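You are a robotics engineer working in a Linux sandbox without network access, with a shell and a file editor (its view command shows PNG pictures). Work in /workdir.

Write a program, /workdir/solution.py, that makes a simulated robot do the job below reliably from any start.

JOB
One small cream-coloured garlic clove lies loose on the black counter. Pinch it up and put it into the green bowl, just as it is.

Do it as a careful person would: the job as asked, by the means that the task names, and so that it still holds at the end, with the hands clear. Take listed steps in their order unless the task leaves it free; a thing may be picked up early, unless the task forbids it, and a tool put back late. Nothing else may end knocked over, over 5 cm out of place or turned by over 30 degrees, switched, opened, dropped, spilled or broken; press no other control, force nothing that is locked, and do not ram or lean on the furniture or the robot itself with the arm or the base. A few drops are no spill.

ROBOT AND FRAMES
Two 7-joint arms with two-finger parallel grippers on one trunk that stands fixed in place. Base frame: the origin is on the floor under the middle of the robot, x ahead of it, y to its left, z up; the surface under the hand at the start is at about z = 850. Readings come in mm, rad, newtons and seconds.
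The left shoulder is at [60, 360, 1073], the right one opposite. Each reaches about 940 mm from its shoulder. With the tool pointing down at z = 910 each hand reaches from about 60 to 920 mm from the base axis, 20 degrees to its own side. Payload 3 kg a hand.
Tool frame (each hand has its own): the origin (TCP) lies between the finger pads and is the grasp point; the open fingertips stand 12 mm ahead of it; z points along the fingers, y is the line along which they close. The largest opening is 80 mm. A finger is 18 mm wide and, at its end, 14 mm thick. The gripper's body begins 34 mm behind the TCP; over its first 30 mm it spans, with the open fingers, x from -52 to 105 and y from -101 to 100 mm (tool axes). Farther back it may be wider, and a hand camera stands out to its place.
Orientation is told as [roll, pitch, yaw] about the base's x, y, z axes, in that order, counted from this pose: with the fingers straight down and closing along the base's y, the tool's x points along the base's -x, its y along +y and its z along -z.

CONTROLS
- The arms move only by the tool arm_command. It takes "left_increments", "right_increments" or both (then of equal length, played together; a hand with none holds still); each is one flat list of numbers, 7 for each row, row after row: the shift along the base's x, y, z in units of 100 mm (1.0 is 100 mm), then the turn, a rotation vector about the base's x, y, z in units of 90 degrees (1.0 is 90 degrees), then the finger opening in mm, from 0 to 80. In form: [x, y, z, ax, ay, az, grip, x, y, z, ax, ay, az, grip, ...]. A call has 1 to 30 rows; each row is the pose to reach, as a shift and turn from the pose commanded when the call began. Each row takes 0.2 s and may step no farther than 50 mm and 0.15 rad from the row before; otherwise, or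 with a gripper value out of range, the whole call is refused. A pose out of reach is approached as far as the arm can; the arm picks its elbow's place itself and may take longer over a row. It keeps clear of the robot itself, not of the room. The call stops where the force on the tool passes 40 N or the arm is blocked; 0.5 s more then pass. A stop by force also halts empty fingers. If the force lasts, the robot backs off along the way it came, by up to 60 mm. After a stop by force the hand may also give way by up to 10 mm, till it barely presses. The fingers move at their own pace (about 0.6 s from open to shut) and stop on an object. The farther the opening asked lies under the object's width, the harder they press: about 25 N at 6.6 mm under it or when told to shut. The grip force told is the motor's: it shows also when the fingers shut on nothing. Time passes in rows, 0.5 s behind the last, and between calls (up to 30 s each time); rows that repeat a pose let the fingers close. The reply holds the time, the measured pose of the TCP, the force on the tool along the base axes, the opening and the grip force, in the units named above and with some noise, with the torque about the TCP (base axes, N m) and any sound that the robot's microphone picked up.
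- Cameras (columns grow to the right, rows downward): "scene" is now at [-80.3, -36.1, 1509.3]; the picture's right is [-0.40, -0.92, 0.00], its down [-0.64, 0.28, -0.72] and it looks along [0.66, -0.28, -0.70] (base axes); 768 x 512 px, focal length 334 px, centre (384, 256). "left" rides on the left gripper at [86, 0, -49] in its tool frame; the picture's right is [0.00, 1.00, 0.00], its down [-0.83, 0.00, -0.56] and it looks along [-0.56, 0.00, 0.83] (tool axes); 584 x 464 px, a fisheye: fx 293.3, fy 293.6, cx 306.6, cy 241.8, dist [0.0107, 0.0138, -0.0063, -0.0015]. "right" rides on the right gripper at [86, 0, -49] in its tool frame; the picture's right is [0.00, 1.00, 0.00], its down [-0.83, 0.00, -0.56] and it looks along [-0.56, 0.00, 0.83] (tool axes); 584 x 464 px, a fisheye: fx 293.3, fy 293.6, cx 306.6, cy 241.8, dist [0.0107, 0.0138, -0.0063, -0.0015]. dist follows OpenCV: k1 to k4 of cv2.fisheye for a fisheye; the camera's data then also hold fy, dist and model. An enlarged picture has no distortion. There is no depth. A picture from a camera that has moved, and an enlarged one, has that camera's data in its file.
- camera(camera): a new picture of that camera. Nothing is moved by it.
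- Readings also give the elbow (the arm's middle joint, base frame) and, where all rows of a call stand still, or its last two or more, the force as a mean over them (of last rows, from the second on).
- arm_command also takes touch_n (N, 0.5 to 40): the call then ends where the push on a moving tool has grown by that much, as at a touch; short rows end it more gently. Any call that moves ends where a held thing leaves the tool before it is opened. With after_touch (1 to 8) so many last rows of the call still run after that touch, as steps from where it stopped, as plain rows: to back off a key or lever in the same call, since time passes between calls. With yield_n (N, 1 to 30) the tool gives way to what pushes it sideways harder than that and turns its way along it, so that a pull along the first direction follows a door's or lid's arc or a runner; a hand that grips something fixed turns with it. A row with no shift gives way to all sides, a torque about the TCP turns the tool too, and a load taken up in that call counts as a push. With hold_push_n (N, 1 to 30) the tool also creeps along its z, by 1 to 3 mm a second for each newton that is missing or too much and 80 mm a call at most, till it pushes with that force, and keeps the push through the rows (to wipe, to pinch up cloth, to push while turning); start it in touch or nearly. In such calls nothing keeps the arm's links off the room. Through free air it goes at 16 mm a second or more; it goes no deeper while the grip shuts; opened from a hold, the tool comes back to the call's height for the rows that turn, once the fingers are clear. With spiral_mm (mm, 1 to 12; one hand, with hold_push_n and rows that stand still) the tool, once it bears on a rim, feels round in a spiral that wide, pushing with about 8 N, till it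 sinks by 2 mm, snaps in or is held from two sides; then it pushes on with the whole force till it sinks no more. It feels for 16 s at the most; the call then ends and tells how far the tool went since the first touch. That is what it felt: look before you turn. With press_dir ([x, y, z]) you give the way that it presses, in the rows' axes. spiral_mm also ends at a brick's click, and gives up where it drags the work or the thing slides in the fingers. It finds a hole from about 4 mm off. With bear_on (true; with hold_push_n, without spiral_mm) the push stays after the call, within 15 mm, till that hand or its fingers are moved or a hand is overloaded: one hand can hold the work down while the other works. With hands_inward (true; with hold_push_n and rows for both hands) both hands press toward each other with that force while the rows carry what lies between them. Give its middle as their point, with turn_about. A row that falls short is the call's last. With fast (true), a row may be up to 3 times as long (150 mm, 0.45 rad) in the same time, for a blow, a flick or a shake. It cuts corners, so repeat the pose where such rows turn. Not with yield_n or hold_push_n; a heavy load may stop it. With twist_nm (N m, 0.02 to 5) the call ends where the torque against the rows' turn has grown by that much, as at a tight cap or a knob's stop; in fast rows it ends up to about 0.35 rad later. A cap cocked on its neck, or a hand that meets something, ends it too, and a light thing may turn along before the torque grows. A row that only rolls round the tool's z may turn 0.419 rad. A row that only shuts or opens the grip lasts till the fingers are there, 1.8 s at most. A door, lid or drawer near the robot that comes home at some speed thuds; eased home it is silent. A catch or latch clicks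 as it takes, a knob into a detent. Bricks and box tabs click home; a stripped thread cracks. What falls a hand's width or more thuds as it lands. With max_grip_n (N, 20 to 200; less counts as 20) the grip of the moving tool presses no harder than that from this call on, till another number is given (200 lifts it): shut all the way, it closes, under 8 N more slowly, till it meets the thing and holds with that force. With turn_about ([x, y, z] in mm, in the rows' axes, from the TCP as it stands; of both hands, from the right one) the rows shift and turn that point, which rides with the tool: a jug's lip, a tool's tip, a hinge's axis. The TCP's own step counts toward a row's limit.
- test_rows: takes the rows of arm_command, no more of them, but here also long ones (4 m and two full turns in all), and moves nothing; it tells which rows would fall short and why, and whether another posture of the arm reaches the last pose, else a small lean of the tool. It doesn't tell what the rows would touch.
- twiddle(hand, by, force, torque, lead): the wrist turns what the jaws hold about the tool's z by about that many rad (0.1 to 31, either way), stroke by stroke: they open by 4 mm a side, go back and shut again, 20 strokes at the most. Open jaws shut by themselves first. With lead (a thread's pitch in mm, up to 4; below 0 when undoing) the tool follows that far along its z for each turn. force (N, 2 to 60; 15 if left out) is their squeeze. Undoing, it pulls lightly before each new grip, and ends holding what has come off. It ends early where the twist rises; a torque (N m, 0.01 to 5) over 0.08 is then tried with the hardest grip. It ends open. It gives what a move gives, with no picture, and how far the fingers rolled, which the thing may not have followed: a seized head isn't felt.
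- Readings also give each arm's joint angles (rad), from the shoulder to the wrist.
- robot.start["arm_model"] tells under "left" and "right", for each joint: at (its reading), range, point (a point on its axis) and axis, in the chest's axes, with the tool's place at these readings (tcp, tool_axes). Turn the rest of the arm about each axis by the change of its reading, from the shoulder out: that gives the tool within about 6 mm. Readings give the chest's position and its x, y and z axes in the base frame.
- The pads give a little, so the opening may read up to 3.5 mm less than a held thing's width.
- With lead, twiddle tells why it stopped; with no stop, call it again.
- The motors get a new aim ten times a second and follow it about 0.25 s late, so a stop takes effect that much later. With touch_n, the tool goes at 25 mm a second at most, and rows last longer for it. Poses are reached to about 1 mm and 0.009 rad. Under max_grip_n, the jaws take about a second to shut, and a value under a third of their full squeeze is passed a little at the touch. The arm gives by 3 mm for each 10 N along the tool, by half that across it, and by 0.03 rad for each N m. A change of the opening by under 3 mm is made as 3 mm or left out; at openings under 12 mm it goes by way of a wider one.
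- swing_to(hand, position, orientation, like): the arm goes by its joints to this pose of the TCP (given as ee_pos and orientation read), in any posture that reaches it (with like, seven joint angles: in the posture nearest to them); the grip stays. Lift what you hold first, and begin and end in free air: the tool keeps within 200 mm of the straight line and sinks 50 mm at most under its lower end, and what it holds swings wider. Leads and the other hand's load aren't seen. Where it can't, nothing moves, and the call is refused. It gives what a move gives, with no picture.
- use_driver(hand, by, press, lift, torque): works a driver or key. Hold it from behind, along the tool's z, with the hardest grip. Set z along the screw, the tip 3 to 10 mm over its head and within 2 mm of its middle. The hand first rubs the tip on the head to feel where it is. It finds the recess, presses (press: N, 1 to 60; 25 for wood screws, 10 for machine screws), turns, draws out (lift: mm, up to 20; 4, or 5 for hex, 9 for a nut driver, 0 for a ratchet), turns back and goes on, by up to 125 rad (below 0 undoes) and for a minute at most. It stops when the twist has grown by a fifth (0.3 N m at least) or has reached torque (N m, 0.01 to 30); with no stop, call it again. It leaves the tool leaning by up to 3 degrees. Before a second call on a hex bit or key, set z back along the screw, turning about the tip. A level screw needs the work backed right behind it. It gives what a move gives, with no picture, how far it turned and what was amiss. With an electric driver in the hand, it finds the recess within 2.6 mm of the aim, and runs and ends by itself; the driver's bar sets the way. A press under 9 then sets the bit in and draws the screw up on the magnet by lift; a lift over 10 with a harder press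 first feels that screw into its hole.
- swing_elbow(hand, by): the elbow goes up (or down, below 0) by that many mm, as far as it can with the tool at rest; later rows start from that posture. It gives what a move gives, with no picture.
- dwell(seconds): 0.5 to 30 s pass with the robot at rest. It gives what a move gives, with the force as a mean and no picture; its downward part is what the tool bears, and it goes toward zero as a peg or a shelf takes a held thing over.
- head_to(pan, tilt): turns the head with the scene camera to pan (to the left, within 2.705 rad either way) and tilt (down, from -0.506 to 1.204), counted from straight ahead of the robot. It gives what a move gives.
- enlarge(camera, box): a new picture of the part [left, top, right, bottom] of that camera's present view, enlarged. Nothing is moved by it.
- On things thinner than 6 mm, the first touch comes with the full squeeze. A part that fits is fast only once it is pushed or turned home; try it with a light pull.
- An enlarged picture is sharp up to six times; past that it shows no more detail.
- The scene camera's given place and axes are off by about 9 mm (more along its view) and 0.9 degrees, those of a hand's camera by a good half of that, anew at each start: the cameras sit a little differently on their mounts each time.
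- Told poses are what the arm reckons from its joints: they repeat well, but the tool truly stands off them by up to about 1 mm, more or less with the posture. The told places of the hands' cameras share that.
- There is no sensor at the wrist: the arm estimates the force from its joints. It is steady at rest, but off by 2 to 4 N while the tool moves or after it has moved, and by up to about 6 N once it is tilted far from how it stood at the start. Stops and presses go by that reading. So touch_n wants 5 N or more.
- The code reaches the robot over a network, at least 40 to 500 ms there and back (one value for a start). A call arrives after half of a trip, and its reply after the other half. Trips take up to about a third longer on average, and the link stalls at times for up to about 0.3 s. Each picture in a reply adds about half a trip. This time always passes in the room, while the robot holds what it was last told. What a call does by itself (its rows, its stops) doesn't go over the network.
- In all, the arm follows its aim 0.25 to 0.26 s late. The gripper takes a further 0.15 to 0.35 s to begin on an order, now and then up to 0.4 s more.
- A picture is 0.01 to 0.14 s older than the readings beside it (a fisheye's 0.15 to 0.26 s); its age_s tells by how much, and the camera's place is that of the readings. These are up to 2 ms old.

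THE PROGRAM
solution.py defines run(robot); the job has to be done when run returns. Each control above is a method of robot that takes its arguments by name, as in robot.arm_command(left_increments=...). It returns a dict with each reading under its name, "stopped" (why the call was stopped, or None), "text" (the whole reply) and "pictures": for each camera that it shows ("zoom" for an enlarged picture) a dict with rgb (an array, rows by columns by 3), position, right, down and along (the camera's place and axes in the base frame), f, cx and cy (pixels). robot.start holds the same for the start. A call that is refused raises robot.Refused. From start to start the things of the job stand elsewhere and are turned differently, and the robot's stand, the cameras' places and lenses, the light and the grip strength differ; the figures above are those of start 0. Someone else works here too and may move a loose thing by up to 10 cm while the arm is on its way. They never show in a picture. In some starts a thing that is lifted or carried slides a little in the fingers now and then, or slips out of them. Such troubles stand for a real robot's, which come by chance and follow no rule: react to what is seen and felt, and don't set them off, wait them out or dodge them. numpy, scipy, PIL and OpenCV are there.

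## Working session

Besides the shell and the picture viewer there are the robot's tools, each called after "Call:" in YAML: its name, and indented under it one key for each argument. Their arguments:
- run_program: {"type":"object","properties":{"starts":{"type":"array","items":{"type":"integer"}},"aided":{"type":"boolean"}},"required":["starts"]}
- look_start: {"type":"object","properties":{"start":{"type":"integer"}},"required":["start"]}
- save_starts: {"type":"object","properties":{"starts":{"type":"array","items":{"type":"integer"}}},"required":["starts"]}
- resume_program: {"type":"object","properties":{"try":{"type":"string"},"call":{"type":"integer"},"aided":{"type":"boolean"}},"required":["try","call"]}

Start 0 reads:
time: 0.0
left_ee_pos: [555.8, 66.1, 1234.6]
left_orientation: [0.0, 0.0, -0.001]
left_ft_force: [0.0, 0.0, 0.0]
left_ft_torque: [0.0, 0.0, 0.0]
left_finger_gap: 80.1
left_gripper_force: 0.1
left_joint angles: [0.45, 0.056, 0.087, 1.581, -0.005, 1.506, 0.536]
left_elbow: [146.0, 310.1, 1384.1]
right_ee_pos: [442.2, -299.5, 1178.8]
right_orientation: [0.0, 0.0, 0.0]
right_ft_force: [0.0, 0.0, 0.0]
right_ft_torque: [0.0, 0.0, 0.0]
right_finger_gap: 80.1
right_gripper_force: 0.1
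right_joint angles: [0.058, -0.55, 0.08, 2.33, 0.042, 1.36, 0.117]
right_elbow: [-35.0, -359.0, 1384.9]
chest position: [0.1, -0.1, 1073.0]
chest axes: [[1.0, 0.0, 0.0], [0.0, 1.0, 0.0], [0.0, 0.0, 1.0]]
head pan, tilt: [-0.407, 0.771]
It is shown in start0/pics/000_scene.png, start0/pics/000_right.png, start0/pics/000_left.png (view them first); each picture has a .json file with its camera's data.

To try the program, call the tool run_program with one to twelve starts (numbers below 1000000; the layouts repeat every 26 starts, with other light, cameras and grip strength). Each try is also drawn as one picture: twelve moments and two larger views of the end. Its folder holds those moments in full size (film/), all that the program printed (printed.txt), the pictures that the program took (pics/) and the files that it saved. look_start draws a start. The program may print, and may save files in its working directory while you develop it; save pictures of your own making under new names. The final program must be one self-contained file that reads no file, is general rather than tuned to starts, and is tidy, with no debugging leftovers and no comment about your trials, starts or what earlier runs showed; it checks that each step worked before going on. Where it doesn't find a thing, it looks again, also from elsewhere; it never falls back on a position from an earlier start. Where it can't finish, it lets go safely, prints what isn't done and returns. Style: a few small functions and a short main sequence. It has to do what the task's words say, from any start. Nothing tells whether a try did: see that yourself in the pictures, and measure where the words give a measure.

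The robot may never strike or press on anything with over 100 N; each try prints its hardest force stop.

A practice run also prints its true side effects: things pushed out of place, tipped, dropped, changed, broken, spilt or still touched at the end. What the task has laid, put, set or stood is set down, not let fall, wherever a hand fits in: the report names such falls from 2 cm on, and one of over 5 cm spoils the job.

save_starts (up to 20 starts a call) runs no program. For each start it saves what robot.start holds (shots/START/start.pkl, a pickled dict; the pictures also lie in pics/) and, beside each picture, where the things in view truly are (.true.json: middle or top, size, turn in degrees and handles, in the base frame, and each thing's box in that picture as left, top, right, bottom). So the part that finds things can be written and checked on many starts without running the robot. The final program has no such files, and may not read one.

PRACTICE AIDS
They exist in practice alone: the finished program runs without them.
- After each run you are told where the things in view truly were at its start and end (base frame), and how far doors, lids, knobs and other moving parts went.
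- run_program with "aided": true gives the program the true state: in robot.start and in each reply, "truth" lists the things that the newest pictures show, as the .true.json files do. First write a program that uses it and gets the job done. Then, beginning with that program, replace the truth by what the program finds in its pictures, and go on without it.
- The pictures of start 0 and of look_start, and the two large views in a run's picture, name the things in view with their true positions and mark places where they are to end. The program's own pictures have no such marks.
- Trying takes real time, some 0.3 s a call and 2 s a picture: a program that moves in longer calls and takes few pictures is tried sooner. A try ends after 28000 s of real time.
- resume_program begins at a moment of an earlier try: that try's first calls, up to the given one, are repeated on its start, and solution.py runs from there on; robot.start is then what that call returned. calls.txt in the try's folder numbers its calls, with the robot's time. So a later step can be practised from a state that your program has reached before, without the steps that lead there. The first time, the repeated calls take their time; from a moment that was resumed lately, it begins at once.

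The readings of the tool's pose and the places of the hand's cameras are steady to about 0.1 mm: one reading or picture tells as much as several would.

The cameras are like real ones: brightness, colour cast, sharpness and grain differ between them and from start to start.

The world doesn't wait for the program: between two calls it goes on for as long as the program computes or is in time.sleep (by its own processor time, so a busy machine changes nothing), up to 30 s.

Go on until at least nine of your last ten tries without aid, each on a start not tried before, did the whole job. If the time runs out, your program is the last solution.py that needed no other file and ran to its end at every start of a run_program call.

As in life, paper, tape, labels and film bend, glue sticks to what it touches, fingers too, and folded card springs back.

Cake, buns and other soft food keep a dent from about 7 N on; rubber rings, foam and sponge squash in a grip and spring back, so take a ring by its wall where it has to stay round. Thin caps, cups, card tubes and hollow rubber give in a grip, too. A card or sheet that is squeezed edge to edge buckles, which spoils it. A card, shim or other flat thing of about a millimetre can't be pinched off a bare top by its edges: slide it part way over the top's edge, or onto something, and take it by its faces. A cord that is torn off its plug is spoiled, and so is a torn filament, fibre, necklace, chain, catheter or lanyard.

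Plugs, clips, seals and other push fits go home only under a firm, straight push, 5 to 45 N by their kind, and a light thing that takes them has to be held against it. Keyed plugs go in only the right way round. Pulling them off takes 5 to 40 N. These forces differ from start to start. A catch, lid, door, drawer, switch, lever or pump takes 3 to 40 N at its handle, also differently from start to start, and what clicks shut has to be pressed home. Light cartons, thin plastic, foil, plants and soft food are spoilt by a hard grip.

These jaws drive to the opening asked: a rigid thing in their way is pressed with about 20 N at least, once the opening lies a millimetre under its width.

```bash
cd /workdir; ls -laR . | head -50; cat start0/pics/*.json; nproc; python3 -c "import cv2, scipy, numpy; print(cv2.__version__, scipy.__version__, numpy.__version__)"; pip list 2>/dev/null | head -60
```

```text
.:
total 16
drwxr-xr-x  4 agent agent 4096 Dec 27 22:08 .
drwxr-xr-x 22 root  root  4096 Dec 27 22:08 ..
drwxr-xr-x  2 agent agent 4096 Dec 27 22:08 pics
drwxr-xr-x  3 agent agent 4096 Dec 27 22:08 start0

./pics:
total 8
drwxr-xr-x 2 agent agent 4096 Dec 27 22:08 .
drwxr-xr-x 4 agent agent 4096 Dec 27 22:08 ..

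./start0:
total 12
drwxr-xr-x 3 agent agent 4096 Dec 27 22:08 .
drwxr-xr-x 4 agent agent 4096 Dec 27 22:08 ..
drwxr-xr-x 2 agent agent 4096 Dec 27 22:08 pics

./start0/pics:
total 1224
drwxr-xr-x 2 agent agent   4096 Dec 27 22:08 .
drwxr-xr-x 3 agent agent   4096 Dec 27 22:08 ..
-rw-r--r-- 1 agent agent    270 Jan  1  1970 000_left.json
-rw-r--r-- 1 agent agent 371775 Jan  1  1970 000_left.png
-rw-r--r-- 1 agent agent    270 Jan  1  1970 000_right.json
-rw-r--r-- 1 agent agent 288478 Jan  1  1970 000_right.png
-rw-r--r-- 1 agent agent    197 Jan  1  1970 000_scene.json
-rw-r--r-- 1 agent agent 566453 Jan  1  1970 000_scene.png
{"position": [469.8, 66.8, 1283.7], "right": [-0.0005, 1.0, 0.0023], "down": [0.8275, -0.0009, 0.5614], "along": [0.5614, 0.0021, -0.8275], "f": 293.3, "cx": 306.6, "cy": 241.8, "fy": 293.6, "dist": [0.0107, 0.0138, -0.0063, -0.0015], "model": "fisheye", "age_s": 0.181}{"position": [355.9, -299.5, 1227.2], "right": [-0.0018, 1.0, 0.0024], "down": [0.8275, 0.0001, 0.5616], "along": [0.5616, 0.003, -0.8275], "f": 293.3, "cx": 306.6, "cy": 241.8, "fy": 293.6, "dist": [0.0107, 0.0138, -0.0063, -0.0015], "model": "fisheye", "age_s": 0.202}{"position": [-80.3, -36.1, 1509.3], "right": [-0.3962, -0.9182, 0.0], "down": [-0.6399, 0.2761, -0.7171], "along": [0.6585, -0.2841, -0.6969], "f": 334.2, "cx": 384.0, "cy": 256.0, "age_s": 0.104}2
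4.12.0 1.16.1 2.3.5
```

View /workdir/start0/pics/000_scene.png

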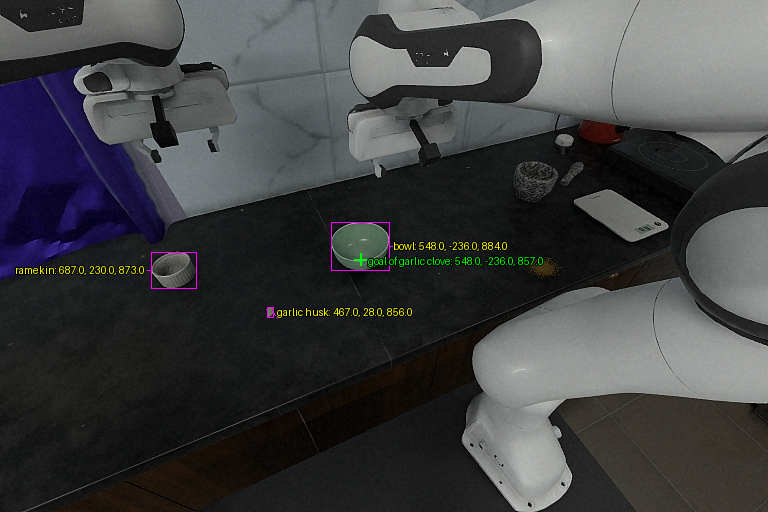

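View /workdir/start0/pics/000_right.png

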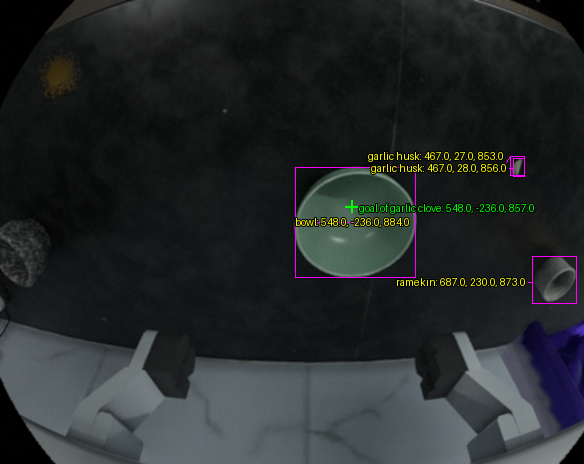

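View /workdir/start0/pics/000_left.png

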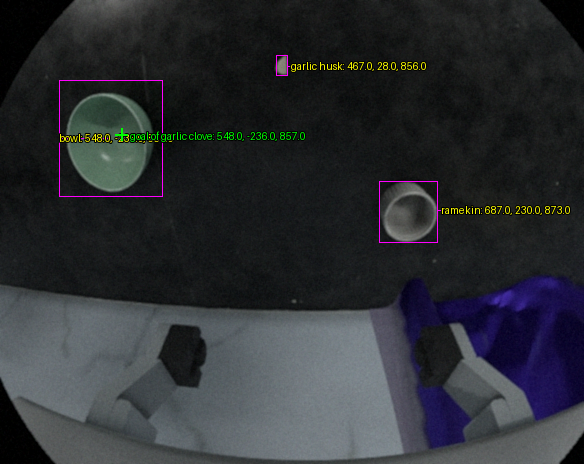

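Call:
save_starts:
  starts: [0,1,2,3,4,5,6,7,8,9,10,11,12]

```text
shots/0: start.pkl, pics/000_scene.true.json, pics/000_right.true.json, pics/000_left.true.json
shots/1: start.pkl, pics/000_scene.true.json, pics/000_right.true.json, pics/000_left.true.json
shots/2: start.pkl, pics/000_scene.true.json, pics/000_right.true.json, pics/000_left.true.json
shots/3: start.pkl, pics/000_scene.true.json, pics/000_right.true.json, pics/000_left.true.json
shots/4: start.pkl, pics/000_scene.true.json, pics/000_right.true.json, pics/000_left.true.json
shots/5: start.pkl, pics/000_scene.true.json, pics/000_right.true.json, pics/000_left.true.json
shots/6: start.pkl, pics/000_scene.true.json, pics/000_right.true.json, pics/000_left.true.json
shots/7: start.pkl, pics/000_scene.true.json, pics/000_right.true.json, pics/000_left.true.json
shots/8: start.pkl, pics/000_scene.true.json, pics/000_right.true.json, pics/000_left.true.json
shots/9: start.pkl, pics/000_scene.true.json, pics/000_right.true.json, pics/000_left.true.json
shots/10: start.pkl, pics/000_scene.true.json, pics/000_right.true.json, pics/000_left.true.json
shots/11: start.pkl, pics/000_scene.true.json, pics/000_right.true.json, pics/000_left.true.json
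shots/12: start.pkl, pics/000_scene.true.json, pics/000_right.true.json, pics/000_left.true.json
```

```bash
cd /workdir; ls shots/0 shots/0/pics; cat shots/0/pics/*.true.json; python3 -c "
import pickle
s=pickle.load(open('shots/0/start.pkl','rb'))
for k,v in s.items():
    if k=='pictures':
        for c,p in v.items(): print(c,{a:(b if a!='rgb' else b.shape) for a,b in p.items()})
    else: print(k,repr(v))
"
```

```text
shots/0:
pics
start.pkl

shots/0/pics:
000_left.json
000_left.png
000_left.true.json
000_right.json
000_right.png
000_right.true.json
000_scene.json
000_scene.png
000_scene.true.json
{"time_s": 0.0, "things": [{"name": "bowl", "centre": [548.0, -236.0, 884.0], "size": [152.0, 150.0, 68.0], "yaw": 47.0, "tilt": 0, "foot_top_z": [850.0, 918.0], "box": [59, 80, 162, 196]}, {"name": "garlic husk", "centre": [467.0, 28.0, 856.0], "size": [13.0, 13.0, 27.0], "yaw": -90.0, "tilt": 90, "foot_top_z": [848.0, 864.0], "box": [276, 55, 287, 75]}, {"name": "garlic husk", "centre": [467.0, 27.0, 853.0], "size": [15.0, 9.0, 27.0], "yaw": -90.0, "tilt": 90, "foot_top_z": [846.0, 859.0]}, {"name": "ramekin", "centre": [687.0, 230.0, 873.0], "size": [90.0, 88.0, 46.0], "yaw": -90.0, "tilt": 0, "foot_top_z": [850.0, 896.0], "box": [379, 181, 437, 242]}]}{"time_s": 0.0, "things": [{"name": "bowl", "centre": [548.0, -236.0, 884.0], "size": [152.0, 150.0, 68.0], "yaw": 47.0, "tilt": 0, "foot_top_z": [850.0, 918.0], "box": [295, 167, 415, 277]}, {"name": "garlic husk", "centre": [467.0, 28.0, 856.0], "size": [13.0, 13.0, 27.0], "yaw": -90.0, "tilt": 90, "foot_top_z": [848.0, 864.0], "box": [513, 158, 524, 176]}, {"name": "garlic husk", "centre": [467.0, 27.0, 853.0], "size": [15.0, 9.0, 27.0], "yaw": -90.0, "tilt": 90, "foot_top_z": [846.0, 859.0], "box": [510, 156, 524,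 175]}, {"name": "ramekin", "centre": [687.0, 230.0, 873.0], "size": [90.0, 88.0, 46.0], "yaw": -90.0, "tilt": 0, "foot_top_z": [850.0, 896.0], "box": [532, 256, 576, 303]}]}{"time_s": 0.0, "things": [{"name": "bowl", "centre": [548.0, -236.0, 884.0], "size": [152.0, 150.0, 68.0], "yaw": 47.0, "tilt": 0, "foot_top_z": [850.0, 918.0], "box": [331, 222, 389, 270]}, {"name": "garlic husk", "centre": [467.0, 28.0, 856.0], "size": [13.0, 13.0, 27.0], "yaw": -90.0, "tilt": 90, "foot_top_z": [848.0, 864.0], "box": [267, 307, 273, 317]}, {"name": "garlic husk", "centre": [467.0, 27.0, 853.0], "size": [15.0, 9.0, 27.0], "yaw": -90.0, "tilt": 90, "foot_top_z": [846.0, 859.0]}, {"name": "ramekin", "centre": [687.0, 230.0, 873.0], "size": [90.0, 88.0, 46.0], "yaw": -90.0, "tilt": 0, "foot_top_z": [850.0, 896.0], "box": [151, 252, 196, 288]}]}stopped None
text 'time: 0.0\nleft_ee_pos: [555.8, 66.1, 1234.6]\nleft_orientation: [0.0, 0.0, -0.001]\nleft_ft_force: [0.0, 0.0, 0.0]\nleft_ft_torque: [0.0, 0.0, 0.0]\nleft_finger_gap: 80.1\nleft_gripper_force: 0.1\nleft_joint angles: [0.45, 0.056, 0.087, 1.581, -0.005, 1.506, 0.536]\nleft_elbow: [146.0, 310.1, 1384.1]\nright_ee_pos: [442.2, -299.5, 1178.8]\nright_orientation: [0.0, 0.0, 0.0]\nright_ft_force: [0.0, 0.0, 0.0]\nright_ft_torque: [0.0, 0.0, 0.0]\nright_finger_gap: 80.1\nright_gripper_force: 0.1\nright_joint angles: [0.058, -0.55, 0.08, 2.33, 0.042, 1.36, 0.117]\nright_elbow: [-35.0, -359.0, 1384.9]\nchest position: [0.1, -0.1, 1073.0]\nchest axes: [[1.0, 0.0, 0.0], [0.0, 1.0, 0.0], [0.0, 0.0, 1.0]]\nhead pan, tilt: [-0.407, 0.771]'
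time 0.0
left_ee_pos [555.8, 66.1, 1234.6]
left_orientation [0.0, 0.0, -0.001]
left_ft_force [0.0, 0.0, 0.0]
left_ft_torque [0.0, 0.0, 0.0]
left_finger_gap 80.1
left_gripper_force 0.1
left_joint angles [0.45, 0.056, 0.087, 1.581, -0.005, 1.506, 0.536]
left_elbow [146.0, 310.1, 1384.1]
right_ee_pos [442.2, -299.5, 1178.8]
right_orientation [0.0, 0.0, 0.0]
right_ft_force [0.0, 0.0, 0.0]
right_ft_torque [0.0, 0.0, 0.0]
right_finger_gap 80.1
right_gripper_force 0.1
right_joint angles [0.058, -0.55, 0.08, 2.33, 0.042, 1.36, 0.117]
right_elbow [-35.0, -359.0, 1384.9]
chest position [0.1, -0.1, 1073.0]
chest axes [[1.0, 0.0, 0.0], [0.0, 1.0, 0.0], [0.0, 0.0, 1.0]]
head pan, tilt [-0.407, 0.771]
scene {'position': array([ -80.3,  -36.1, 1509.3]), 'right': array([-0.3962, -0.9182,  0.    ]), 'down': array([-0.6399,  0.2761, -0.7171]), 'along': array([ 0.6585, -0.2841, -0.6969]), 'f': 334.2, 'cx': 384.0, 'cy': 256.0, 'age_s': 0.104, 'rgb': (512, 768, 3)}
right {'position': array([ 355.9, -299.5, 1227.2]), 'right': array([-0.0018,  1.    ,  0.0024]), 'down': array([8.275e-01, 1.000e-04, 5.616e-01]), 'along': array([ 0.5616,  0.003 , -0.8275]), 'f': 293.3, 'cx': 306.6, 'cy': 241.8, 'fy': 293.6, 'dist': array([ 0.0107,  0.0138, -0.0063, -0.0015]), 'model': 'fisheye', 'age_s': 0.202, 'rgb': (464, 584, 3)}
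left {'position': array([ 469.8,   66.8, 1283.7]), 'right': array([-5.0e-04,  1.0e+00,  2.3e-03]), 'down': array([ 0.8275, -0.0009,  0.5614]), 'along': array([ 0.5614,  0.0021, -0.8275]), 'f': 293.3, 'cx': 306.6, 'cy': 241.8, 'fy': 293.6, 'dist': array([ 0.0107,  0.0138, -0.0063, -0.0015]), 'model': 'fisheye', 'age_s': 0.181, 'rgb': (464, 584, 3)}
arm_model {'left': {'at': [0.45064, 0.05515, 0.08709, 1.58057, -0.00454, 1.50587, 0.53651], 'range': [[-2.86234, 2.86234], [-1.72788, 1.72788], [-2.86234, 2.86234], [0.10472, 3.03687], [-2.86234, 2.86234], [-0.57596, 3.12414], [-3.64774, 2.07694]], 'point': [[60.0, 360.0, 0.0], [60.0, 360.0, 0.0], [75.7, 352.4, 315.5], [146.4, 310.2, 311.0], [480.3, 111.5, 368.5], [480.3, 111.5, 368.5], [555.9, 66.4, 261.5]], 'axis': [[0.0, 0.0, -1.0], [0.4356, 0.9002, 0.0], [-0.0496, 0.024, -0.9985], [0.5121, 0.8589, -0.0048], [-0.857, 0.5113, 0.0647], [0.5123, 0.8588, -0.0002], [0.0, 0.0003, 1.0]], 'slides': [False, False, False, False, False, False, False], 'tcp': [555.9, 66.3, 161.5], 'tool_axes': [[-1.0, 0.0013, 0.0], [0.0013, 1.0, -0.0003], [0.0, -0.0003, -1.0]]}, 'right': {'at': [0.05777, -0.54943, 0.07941, 2.32984, 0.04224, 1.35961, 0.11659], 'range': [[-2.86234, 2.86234], [-1.72788, 1.72788], [-2.86234, 2.86234], [0.10472, 3.03687], [-2.86234, 2.86234], [-0.57596, 3.12414], [-3.64774, 2.07694]], 'point': [[60.0, -360.0, 0.0], [60.0, -360.0, 0.0], [-104.7, -369.5, 269.5], [-35.1, -358.9, 312.4], [354.6, -309.8, 312.7], [354.6, -309.8, 312.7], [442.0, -299.5, 205.7]], 'axis': [[0.0, 0.0, 1.0], [-0.0577, 0.9983, 0.0], [-0.5213, -0.0301, 0.8528], [-0.1251, 0.9913, -0.0415], [0.9712, 0.1138, -0.2092], [-0.1164, 0.9932, -0.0001], [0.0004, -0.0001, -1.0]], 'slides': [False, False, False, False, False, False, False], 'tcp': [442.1, -299.5, 105.7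], 'tool_axes': [[-1.0, -0.0001, -0.0004], [-0.0001, 1.0, -0.0001], [0.0004, -0.0001, -1.0]]}}
```

```bash
cd /workdir; cat > summ.py <<'E'
import pickle,json,sys,glob
for n in map(int,sys.argv[1:]):
    s=pickle.load(open(f'shots/{n}/start.pkl','rb'))
    print('==',n,'L',s['left_ee_pos'],s['left_orientation'],'R',s['right_ee_pos'],s['right_orientation'],'head',s['head pan, tilt'],s['pictures']['scene']['position'], s['chest position'])
    seen={}
    for c in ('scene','left','right'):
        for t in json.load(open(f'shots/{n}/pics/000_{c}.true.json'))['things']:
            k=(t['name'],tuple(t['centre']),tuple(t['size']))
            seen.setdefault(k,[t,[]])
            if 'box' in t: seen[k][1].append(c)
    for k,(t,cs) in seen.items():
        print('   ',t['name'],t['centre'],t['size'],t['yaw'],t['tilt'],t['foot_top_z'],cs)
E
python3 summ.py $(seq 0 12)
cat > mont.py <<'E'
import sys,pickle,numpy as np,cv2
from PIL import Image
out=sys.argv[1]; cam=sys.argv[2]; ims=[]
for n in map(int,sys.argv[3:]):
    s=pickle.load(open(f'shots/{n}/start.pkl','rb'))
    im=np.ascontiguousarray(s['pictures'][cam]['rgb'])
    cv2.putText(im,str(n),(10,30),0,1,(255,255,0),2); ims.append(im)
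while len(ims)%2: ims.append(ims[0]*0)
Image.fromarray(np.vstack([np.hstack(ims[i:i+2]) for i in range(0,len(ims),2)])).save(out)
E
python3 mont.py m1.png scene 1 2 3 4 5 6;python3 mont.py m2.png scene 7 8 9 10 11 12
```

```text
== 0 L [555.8, 66.1, 1234.6] [0.0, 0.0, -0.001] R [442.2, -299.5, 1178.8] [0.0, 0.0, 0.0] head [-0.407, 0.771] [ -80.3  -36.1 1509.3] [0.1, -0.1, 1073.0]
    bowl [548.0, -236.0, 884.0] [152.0, 150.0, 68.0] 47.0 0 [850.0, 918.0] ['scene', 'left', 'right']
    garlic husk [467.0, 28.0, 856.0] [13.0, 13.0, 27.0] -90.0 90 [848.0, 864.0] ['scene', 'left', 'right']
    garlic husk [467.0, 27.0, 853.0] [15.0, 9.0, 27.0] -90.0 90 [846.0, 859.0] ['right']
    ramekin [687.0, 230.0, 873.0] [90.0, 88.0, 46.0] -90.0 0 [850.0, 896.0] ['scene', 'left', 'right']
== 1 L [570.2, 109.5, 1182.9] [0.0, 0.0, 0.0] R [535.4, -279.9, 1202.4] [0.0, 0.0, 0.0] head [-0.304, 1.049] [ -94.4  -21.9 1486.4] [-0.1, 0.0, 1073.1]
    bowl [406.0, -134.0, 884.0] [152.0, 150.0, 68.0] -159.0 0 [850.0, 918.0] ['scene', 'left', 'right']
    garlic husk [417.0, 28.0, 856.0] [13.0, 13.0, 27.0] -90.0 90 [848.0, 864.0] ['scene', 'left', 'right']
    garlic husk [417.0, 27.0, 853.0] [15.0, 9.0, 27.0] -90.0 90 [846.0, 859.0] ['right']
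    ramekin [480.0, 335.0, 873.0] [90.0, 88.0, 46.0] -90.0 0 [850.0, 896.0] ['scene', 'left', 'right']
== 2 L [554.2, 51.7, 1189.9] [0.0, 0.0, 0.0] R [506.8, -430.6, 1201.9] [0.0, 0.0, 0.0] head [-0.007, 0.677] [-6.830e+01 -7.000e-01  1.518e+03] [-0.2, 0.0, 1073.0]
    bowl [493.0, -291.0, 884.0] [152.0, 150.0, 68.0] -74.0 0 [850.0, 918.0] ['scene', 'left', 'right']
    garlic husk [417.0, 78.0, 856.0] [13.0, 13.0, 27.0] -90.0 90 [848.0, 864.0] ['scene', 'left', 'right']
    garlic husk [417.0, 77.0, 853.0] [15.0, 9.0, 27.0] -90.0 90 [846.0, 859.0] ['left', 'right']
    ramekin [557.0, 280.0, 873.0] [90.0, 88.0, 46.0] -90.0 0 [850.0, 896.0] ['scene', 'left', 'right']
== 3 L [472.1, 260.9, 1226.1] [0.0, 0.0, 0.0] R [526.2, -67.7, 1136.0] [0.0, 0.002, 0.002] head [-0.103, 0.909] [ -81.6   -8.5 1497.2] [-0.1, 0.1, 1073.2]
    bowl [686.0, 137.0, 884.0] [152.0, 150.0, 68.0] 23.0 0 [850.0, 918.0] ['scene', 'left', 'right']
    garlic husk [467.0, 78.0, 856.0] [13.0, 13.0, 27.0] -90.0 90 [848.0, 864.0] ['scene', 'left', 'right']
    garlic husk [467.0, 77.0, 853.0] [15.0, 9.0, 27.0] -90.0 90 [846.0, 859.0] ['right']
    ramekin [530.0, 312.0, 873.0] [90.0, 88.0, 46.0] -90.0 0 [850.0, 896.0] ['scene', 'left', 'right']
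== 4 L [602.3, 270.3, 1148.6] [0.0, -0.002, 0.0] R [503.0, -221.7, 1141.5] [0.0, 0.0, 0.0] head [-0.106, 0.59] [ -65.3  -10.5 1526.5] [0.1, -0.1, 1073.0]
    bowl [536.0, -36.0, 884.0] [152.0, 150.0, 68.0] 158.0 0 [850.0, 918.0] ['scene', 'left', 'right']
    garlic husk [467.0, 28.0, 856.0] [13.0, 13.0, 27.0] -90.0 90 [848.0, 864.0] ['scene', 'left', 'right']
    ramekin [347.0, 230.0, 873.0] [90.0, 88.0, 46.0] -90.0 0 [850.0, 896.0] ['scene', 'left', 'right']
    garlic husk [467.0, 27.0, 853.0] [15.0, 9.0, 27.0] -90.0 90 [846.0, 859.0] ['right']
== 5 L [651.4, 227.5, 1231.1] [0.0, 0.0, 0.0] R [571.4, -366.5, 1192.2] [0.0, 0.0, 0.0] head [-0.295, 0.84] [ -80.5  -25.4 1503.2] [0.0, 0.2, 1072.9]
    bowl [696.0, -166.0, 884.0] [152.0, 150.0, 68.0] 133.0 0 [850.0, 918.0] ['scene', 'left', 'right']
    ramekin [644.0, 280.0, 873.0] [90.0, 88.0, 46.0] -90.0 0 [850.0, 896.0] ['scene', 'left', 'right']
== 6 L [533.9, 251.7, 1222.0] [0.0, 0.0, 0.0] R [503.8, -186.1, 1221.8] [0.0, 0.0, 0.0] head [-0.286, 0.826] [ -79.6  -24.9 1504.4] [-0.1, 0.1, 1073.0]
    bowl [771.0, -110.0, 884.0] [152.0, 150.0, 68.0] 85.0 0 [850.0, 918.0] ['scene', 'left', 'right']
    ramekin [596.0, 330.0, 873.0] [90.0, 88.0, 46.0] -90.0 0 [850.0, 896.0] ['scene', 'left', 'right']
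    garlic husk [417.0, 128.0, 856.0] [13.0, 13.0, 27.0] -90.0 90 [848.0, 864.0] ['scene', 'left', 'right']
    garlic husk [417.0, 127.0, 853.0] [15.0, 9.0, 27.0] -90.0 90 [846.0, 859.0] ['right']
== 7 L [472.1, 300.8, 1147.3] [0.0, 0.0, 0.0] R [627.2, -119.4, 1199.6] [0.0, 0.001, -0.002] head [-0.045, 0.654] [ -67.4   -4.3 1520.4] [0.1, 0.1, 1073.2]
    bowl [656.0, 116.0, 884.0] [152.0, 150.0, 68.0] -150.0 0 [850.0, 918.0] ['scene', 'left', 'right']
    ramekin [426.0, 330.0, 873.0] [90.0, 88.0, 46.0] -90.0 0 [850.0, 896.0] ['scene', 'left', 'right']
    garlic husk [417.0, 128.0, 856.0] [13.0, 13.0, 27.0] -90.0 90 [848.0, 864.0] ['scene', 'left', 'right']
    garlic husk [417.0, 127.0, 853.0] [15.0, 9.0, 27.0] -90.0 90 [846.0, 859.0] ['right']
== 8 L [531.2, 216.9, 1212.7] [0.0, 0.0, 0.0] R [480.5, -236.6, 1135.3] [0.0, 0.0, 0.0] head [0.131, 0.747] [ -72.3   12.  1511.6] [-0.0, 0.0, 1072.9]
    bowl [741.0, -126.0, 884.0] [152.0, 150.0, 68.0] -41.0 0 [850.0, 918.0] ['scene', 'left', 'right']
    garlic husk [417.0, 128.0, 856.0] [13.0, 13.0, 27.0] -90.0 90 [848.0, 864.0] ['scene', 'left', 'right']
    garlic husk [417.0, 127.0, 853.0] [15.0, 9.0, 27.0] -90.0 90 [846.0, 859.0] ['right']
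    ramekin [679.0, 330.0, 873.0] [90.0, 88.0, 46.0] -90.0 0 [850.0, 896.0] ['scene', 'left', 'right']
== 9 L [526.5, 131.8, 1168.8] [0.0, 0.0, 0.0] R [589.3, -376.9, 1190.8] [0.0, -0.002, 0.0] head [0.052, 1.005] [ -87.9    4.1 1489.7] [-0.1, -0.2, 1073.0]
    bowl [607.0, -165.0, 884.0] [152.0, 150.0, 68.0] -13.0 0 [850.0, 918.0] ['scene', 'left', 'right']
    garlic husk [417.0, 28.0, 856.0] [13.0, 13.0, 27.0] -90.0 90 [848.0, 864.0] ['scene', 'left', 'right']
    garlic husk [417.0, 27.0, 853.0] [15.0, 9.0, 27.0] -90.0 90 [846.0, 859.0] ['right']
    ramekin [480.0, 381.0, 873.0] [90.0, 88.0, 46.0] -90.0 0 [850.0, 896.0] ['scene', 'left']
== 10 L [492.1, 214.3, 1176.5] [0.0, 0.0, 0.002] R [477.5, -207.2, 1207.9] [0.0, 0.0, 0.0] head [-0.169, 0.911] [ -82.4  -14.  1497. ] [-0.1, -0.1, 1073.1]
    bowl [600.0, -73.0, 884.0] [152.0, 150.0, 68.0] 146.0 0 [850.0, 918.0] ['scene', 'left', 'right']
    ramekin [563.0, 280.0, 873.0] [90.0, 88.0, 46.0] -90.0 0 [850.0, 896.0] ['scene', 'left', 'right']
    garlic husk [417.0, 78.0, 856.0] [13.0, 13.0, 27.0] -90.0 90 [848.0, 864.0] ['scene', 'left', 'right']
    garlic husk [417.0, 77.0, 853.0] [15.0, 9.0, 27.0] -90.0 90 [846.0, 859.0] ['right']
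== 11 L [558.0, 146.9, 1219.7] [0.0, 0.0, 0.0] R [432.2, -290.7, 1169.4] [0.0, 0.0, 0.0] head [0.044, 0.78] [ -73.5    4.1 1508.4] [0.1, -0.1, 1073.0]
    bowl [402.0, -204.0, 884.0] [152.0, 150.0, 68.0] 37.0 0 [850.0, 918.0] ['scene', 'left', 'right']
    ramekin [480.0, 249.0, 873.0] [90.0, 88.0, 46.0] -90.0 0 [850.0, 896.0] ['scene', 'left', 'right']
    garlic husk [417.0, 78.0, 856.0] [13.0, 13.0, 27.0] -90.0 90 [848.0, 864.0] ['scene', 'left', 'right']
    garlic husk [417.0, 77.0, 853.0] [15.0, 9.0, 27.0] -90.0 90 [846.0, 859.0] ['right']
== 12 L [509.9, 89.5, 1141.5] [0.0, 0.0, 0.0] R [456.2, -238.1, 1155.7] [0.0, 0.0, -0.003] head [-0.548, 0.906] [ -93.1  -43.2 1497.5] [-0.1, -0.0, 1073.0]
    bowl [744.0, -224.0, 884.0] [152.0, 150.0, 68.0] 167.0 0 [850.0, 918.0] ['scene', 'left', 'right']
    garlic husk [417.0, 28.0, 856.0] [13.0, 13.0, 27.0] -90.0 90 [848.0, 864.0] ['scene', 'left', 'right']
    garlic husk [417.0, 27.0, 853.0] [15.0, 9.0, 27.0] -90.0 90 [846.0, 859.0] ['right']
    ramekin [546.0, 230.0, 873.0] [90.0, 88.0, 46.0] -90.0 0 [850.0, 896.0] ['scene', 'left', 'right']
```

View /workdir/m1.png

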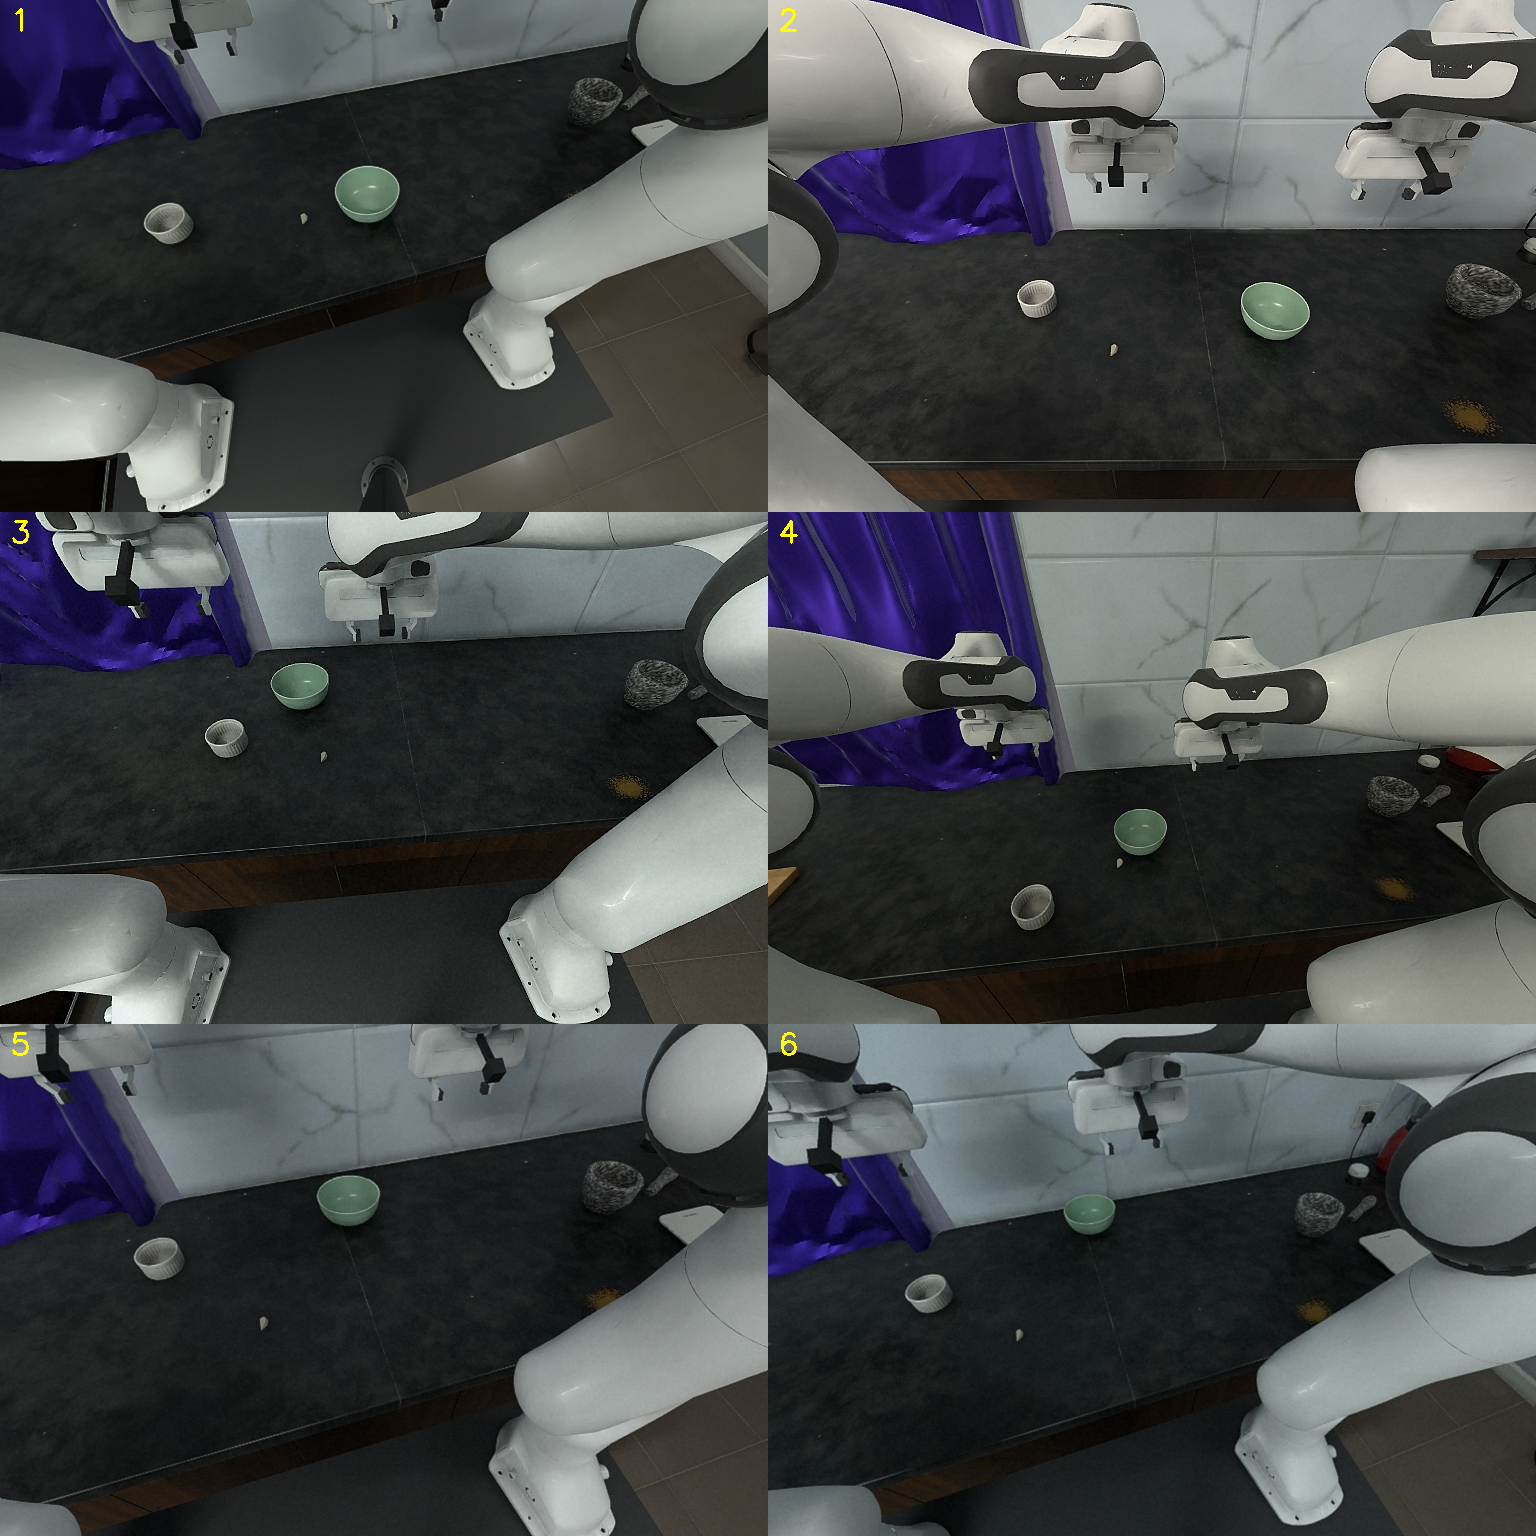

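View /workdir/m2.png

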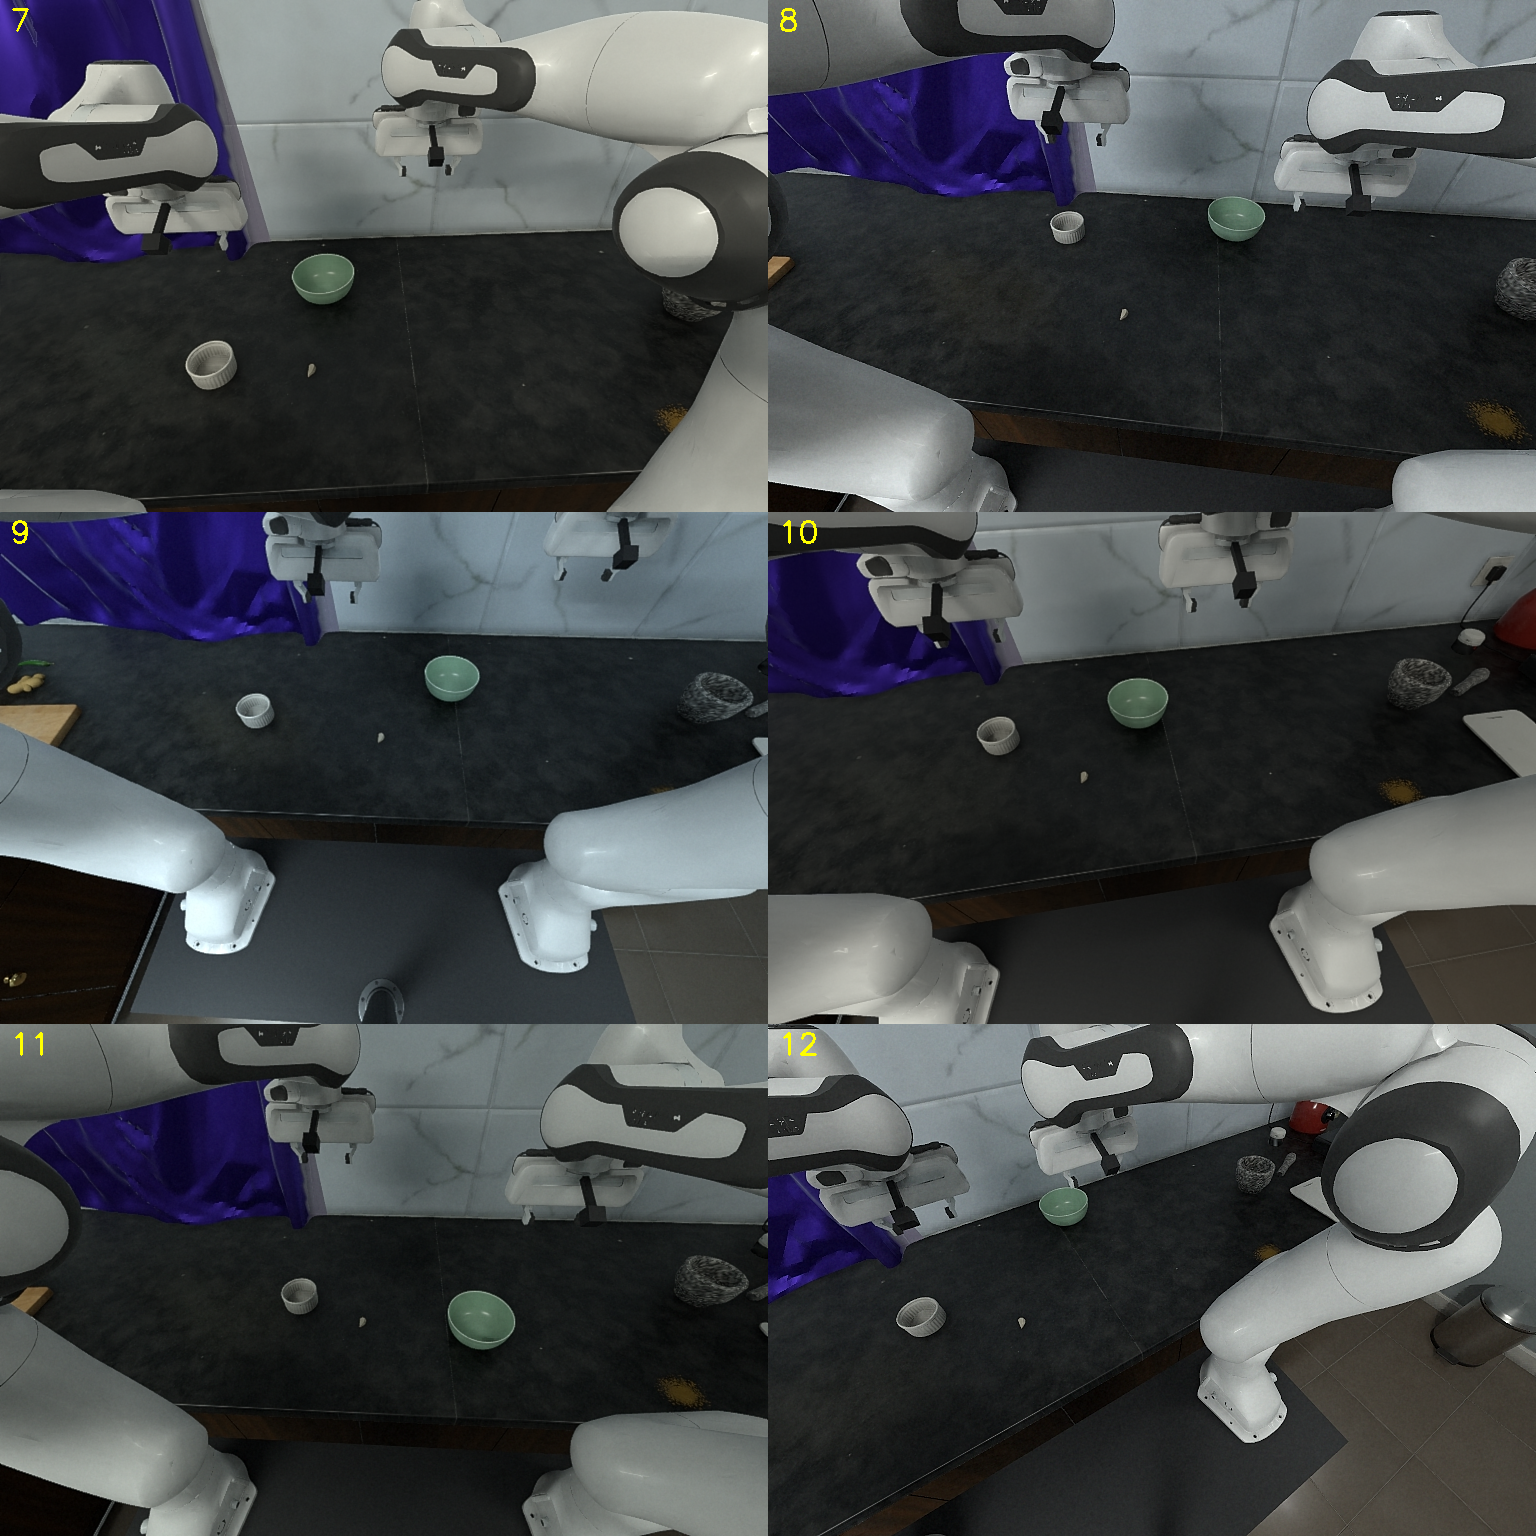

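```bash
cd /workdir; cat > lib0.py <<'E'
import numpy as np, cv2
from scipy.spatial.transform import Rotation as Rot
DOWN=np.diag([-1.,1,-1])
class Arm:
    def __init__(s,robot,side):
        s.robot,s.side,s.last=robot,side,robot.start
        s.grip=80
    @property
    def pos(s): return np.array(s.last[s.side+'_ee_pos'],float)
    @property
    def rot(s): return Rot.from_euler('xyz',s.last[s.side+'_orientation']).as_matrix()@DOWN
    def move(s,pos=None,rot=None,grip=None,step=40,hold=0,**kw):
        if grip is not None: s.grip=grip
        d=np.zeros(3) if pos is None else np.array(pos,float)-s.pos
        w=np.zeros(3) if rot is None else Rot.from_matrix(rot@s.rot.T).as_rotvec()
        n=int(max(1,np.ceil(np.linalg.norm(d)/step),np.ceil(np.linalg.norm(w)/0.14)))
        rows=[]
        for k in list(range(1,n+1))+[n]*hold: rows+=[*(d*k/n/100),*(w*k/n/(np.pi/2)),s.grip]
        s.last=s.robot.arm_command(**{s.side+'_increments':[float(v) for v in rows]},**kw)
        r=s.last
        print(s.side,'t',r['time'],'pos',s.pos,r[s.side+'_orientation'],'F',r[s.side+'_ft_force'],'gap',r[s.side+'_finger_gap'],r[s.side+'_gripper_force'],r['stopped'],list(r.get('pictures',{})))
        return r
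def pose(yaw,pitch=0): return Rot.from_euler('ZY',[yaw,pitch]).as_matrix()@DOWN
def thing(r,name): return [t for t in r['truth'] if t['name']==name]
E
cat lib0.py > solution.py; cat >> solution.py <<'E'
def run(robot):
    print(robot.start['truth'])
    tr=robot.start['truth']
    if isinstance(tr,dict): tr=tr['things']
    c=np.array([t for t in tr if 'garlic' in t['name']][0]['centre'])
    b=np.array([t for t in tr if t['name']=='bowl'][0]['centre'])
    L,R=Arm(robot,'left'),Arm(robot,'right')
    r=L.move([450,400,1200]); print(r['text'])
    robot.head_to(pan=0,tilt=0.9)
    R.move([c[0],c[1],1050])
    robot.camera(camera='right')
    R.move([c[0],c[1],930])
    robot.camera(camera='right')
    robot.enlarge(camera='right',box=[246,200,366,320])
    R.move([c[0],c[1],880],grip=40)
    robot.camera(camera='right')
    r=R.move([c[0],c[1],855],touch_n=5,step=3); print(r['text'])
    robot.camera(camera='right')
    R.move(R.pos+[0,0,2])
    robot.camera(camera='scene')
    robot.enlarge(camera='scene',box=[284,150,484,300])
    r=R.move(grip=0,max_grip_n=20,hold=5); print(r['text'])
    robot.camera(camera='right')
    robot.enlarge(camera='right',box=[226,300,386,440])
    R.move(R.pos+[0,0,30],step=10)
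    robot.camera(camera='right')
    R.move([c[0],c[1],960],step=20)
    R.move([b[0],b[1],960],step=30)
    robot.camera(camera='right')
    R.move([b[0],b[1],900],step=20)
    r=R.move([b[0],b[1],865],touch_n=5,step=3); print(r['text'])
    robot.camera(camera='right')
    robot.camera(camera='scene')
    R.move(R.pos+[0,0,2])
    r=R.move(grip=30,hold=3); print(r['text'])
    robot.camera(camera='right')
    R.move(R.pos+[0,0,120])
    r=robot.camera(camera='right'); print(r.keys(), r.get('truth'))
E
```

```text
(no output)
```

Call:
run_program:
  starts: [0]
  aided: true

```text
start 0: the program ran to its end; ended at 35 s after 31 calls; force stops 1, the hardest at 40 N; side effects: none; picture: runs/002_start0/film.png
truly, at the start (base frame, mm): bowl middle [548.0, -236.0, 884.0], turned 47.0 degrees; garlic husk middle [467.0, 28.0, 856.0], turned -90.0 degrees; garlic husk middle [467.0, 27.0, 853.0], turned -90.0 degrees; ramekin middle [687.0, 230.0, 873.0], turned -90.0 degrees
truly, at the end (base frame, mm): bowl middle [548.0, -235.0, 884.0], turned 46.0 degrees; garlic husk middle [468.0, 34.0, 856.0], turned -88.0 degrees; garlic husk middle [468.0, 33.0, 853.0], turned -88.0 degrees; ramekin middle [687.0, 230.0, 873.0], turned -90.0 degrees
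ntation: [0.002, -0.005, 0.002]
right_ft_force: [-1.6, 0.4, 0.6]
right_ft_torque: [-0.13, -0.05, 0.01]
right_finger_gap: 0.0
right_gripper_force: 11.4
right_joint angles: [0.007, 0.185, 0.236, 2.389, -0.08, 0.567, 0.304]
right_elbow: [197.0, -340.0, 1369.1]
right joints allow a turn about the tool's z of: [1.745, -4.538]
chest position: [0.1, -0.1, 1073.0]
chest axes: [[1.0, 0.0, 0.0], [0.0, 1.0, 0.0], [0.0, 0.0, 1.0]]
head pan, tilt: [-0.002, 0.902]
stops so far: 1, the hardest at 40 N
stopped in row 7 (right hand): the force on the tool changed by as much as was asked; the commanded pose now lies on the row's line, as far along as the tool got
right t 31.1 pos [ 548.5 -236.   886.2] [0.002, -0.005, 0.002] F [-1.2, 0.4, -0.3] gap 0.0 11.8 None []
right t 33.1 pos [ 548.5 -236.   886.1] [0.002, -0.005, 0.002] F [-1.2, 0.4, -0.3] gap 30.0 0.1 None []
time: 33.1
left_ee_pos: [449.9, 400.2, 1199.8]
left_orientation: [0.0, 0.0, -0.002]
left_ft_force: [-0.9, -1.2, 0.9]
left_mean force: [-0.88, -1.16, 0.93]
left_ft_torque: [0.37, 0.04, 0.07]
left_finger_gap: 80.1
left_gripper_force: 0.2
left_joint angles: [0.194, -0.546, -0.23, 2.26, -0.12, 1.417, 0.012]
left_elbow: [-30.0, 396.8, 1385.0]
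right_ee_pos: [548.5, -236.0, 886.1]
right_orientation: [0.002, -0.005, 0.002]
right_ft_force: [-1.2, 0.4, -0.3]
right_mean force: [-1.23, 0.44, -0.34]
right_ft_torque: [-0.03, -0.04, 0.0]
right_finger_gap: 30.0
right_gripper_force: 0.1
right_joint angles: [0.007, 0.182, 0.237, 2.389, -0.077, 0.571, 0.3]
right_elbow: [195.8, -340.1, 1369.1]
right joints allow a turn about the tool's z of: [1.745, -4.538]
chest position: [0.1, -0.1, 1073.0]
chest axes: [[1.0, 0.0, 0.0], [0.0, 1.0, 0.0], [0.0, 0.0, 1.0]]
head pan, tilt: [-0.002, 0.902]
stops so far: 1, the hardest at 40 N
right t 34.7 pos [ 547.7 -235.8 1006. ] [0.004, -0.007, 0.002] F [-1.0, -0.1, -1.6] gap 30.0 0.1 None []
dict_keys(['stopped', 'text', 'taken', 'truth', 'pictures']) [{'name': 'bowl', 'centre': [548.0, -235.0, 884.0], 'size': [152.0, 150.0, 68.0], 'yaw': 46.0, 'tilt': 0, 'foot_top_z': [850.0, 918.0]}, {'name': 'garlic husk', 'centre': [468.0, 34.0, 856.0], 'size': [13.0, 13.0, 27.0], 'yaw': -88.0, 'tilt': 90, 'foot_top_z': [848.0, 864.0]}, {'name': 'garlic husk', 'centre': [468.0, 33.0, 853.0], 'size': [15.0, 9.0, 27.0], 'yaw': -88.0, 'tilt': 90, 'foot_top_z': [846.0, 859.0]}, {'name': 'ramekin', 'centre': [687.0, 230.0, 873.0], 'size': [90.0, 88.0, 46.0], 'yaw': -90.0, 'tilt': 0, 'foot_top_z': [850.0, 896.0]}]
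```

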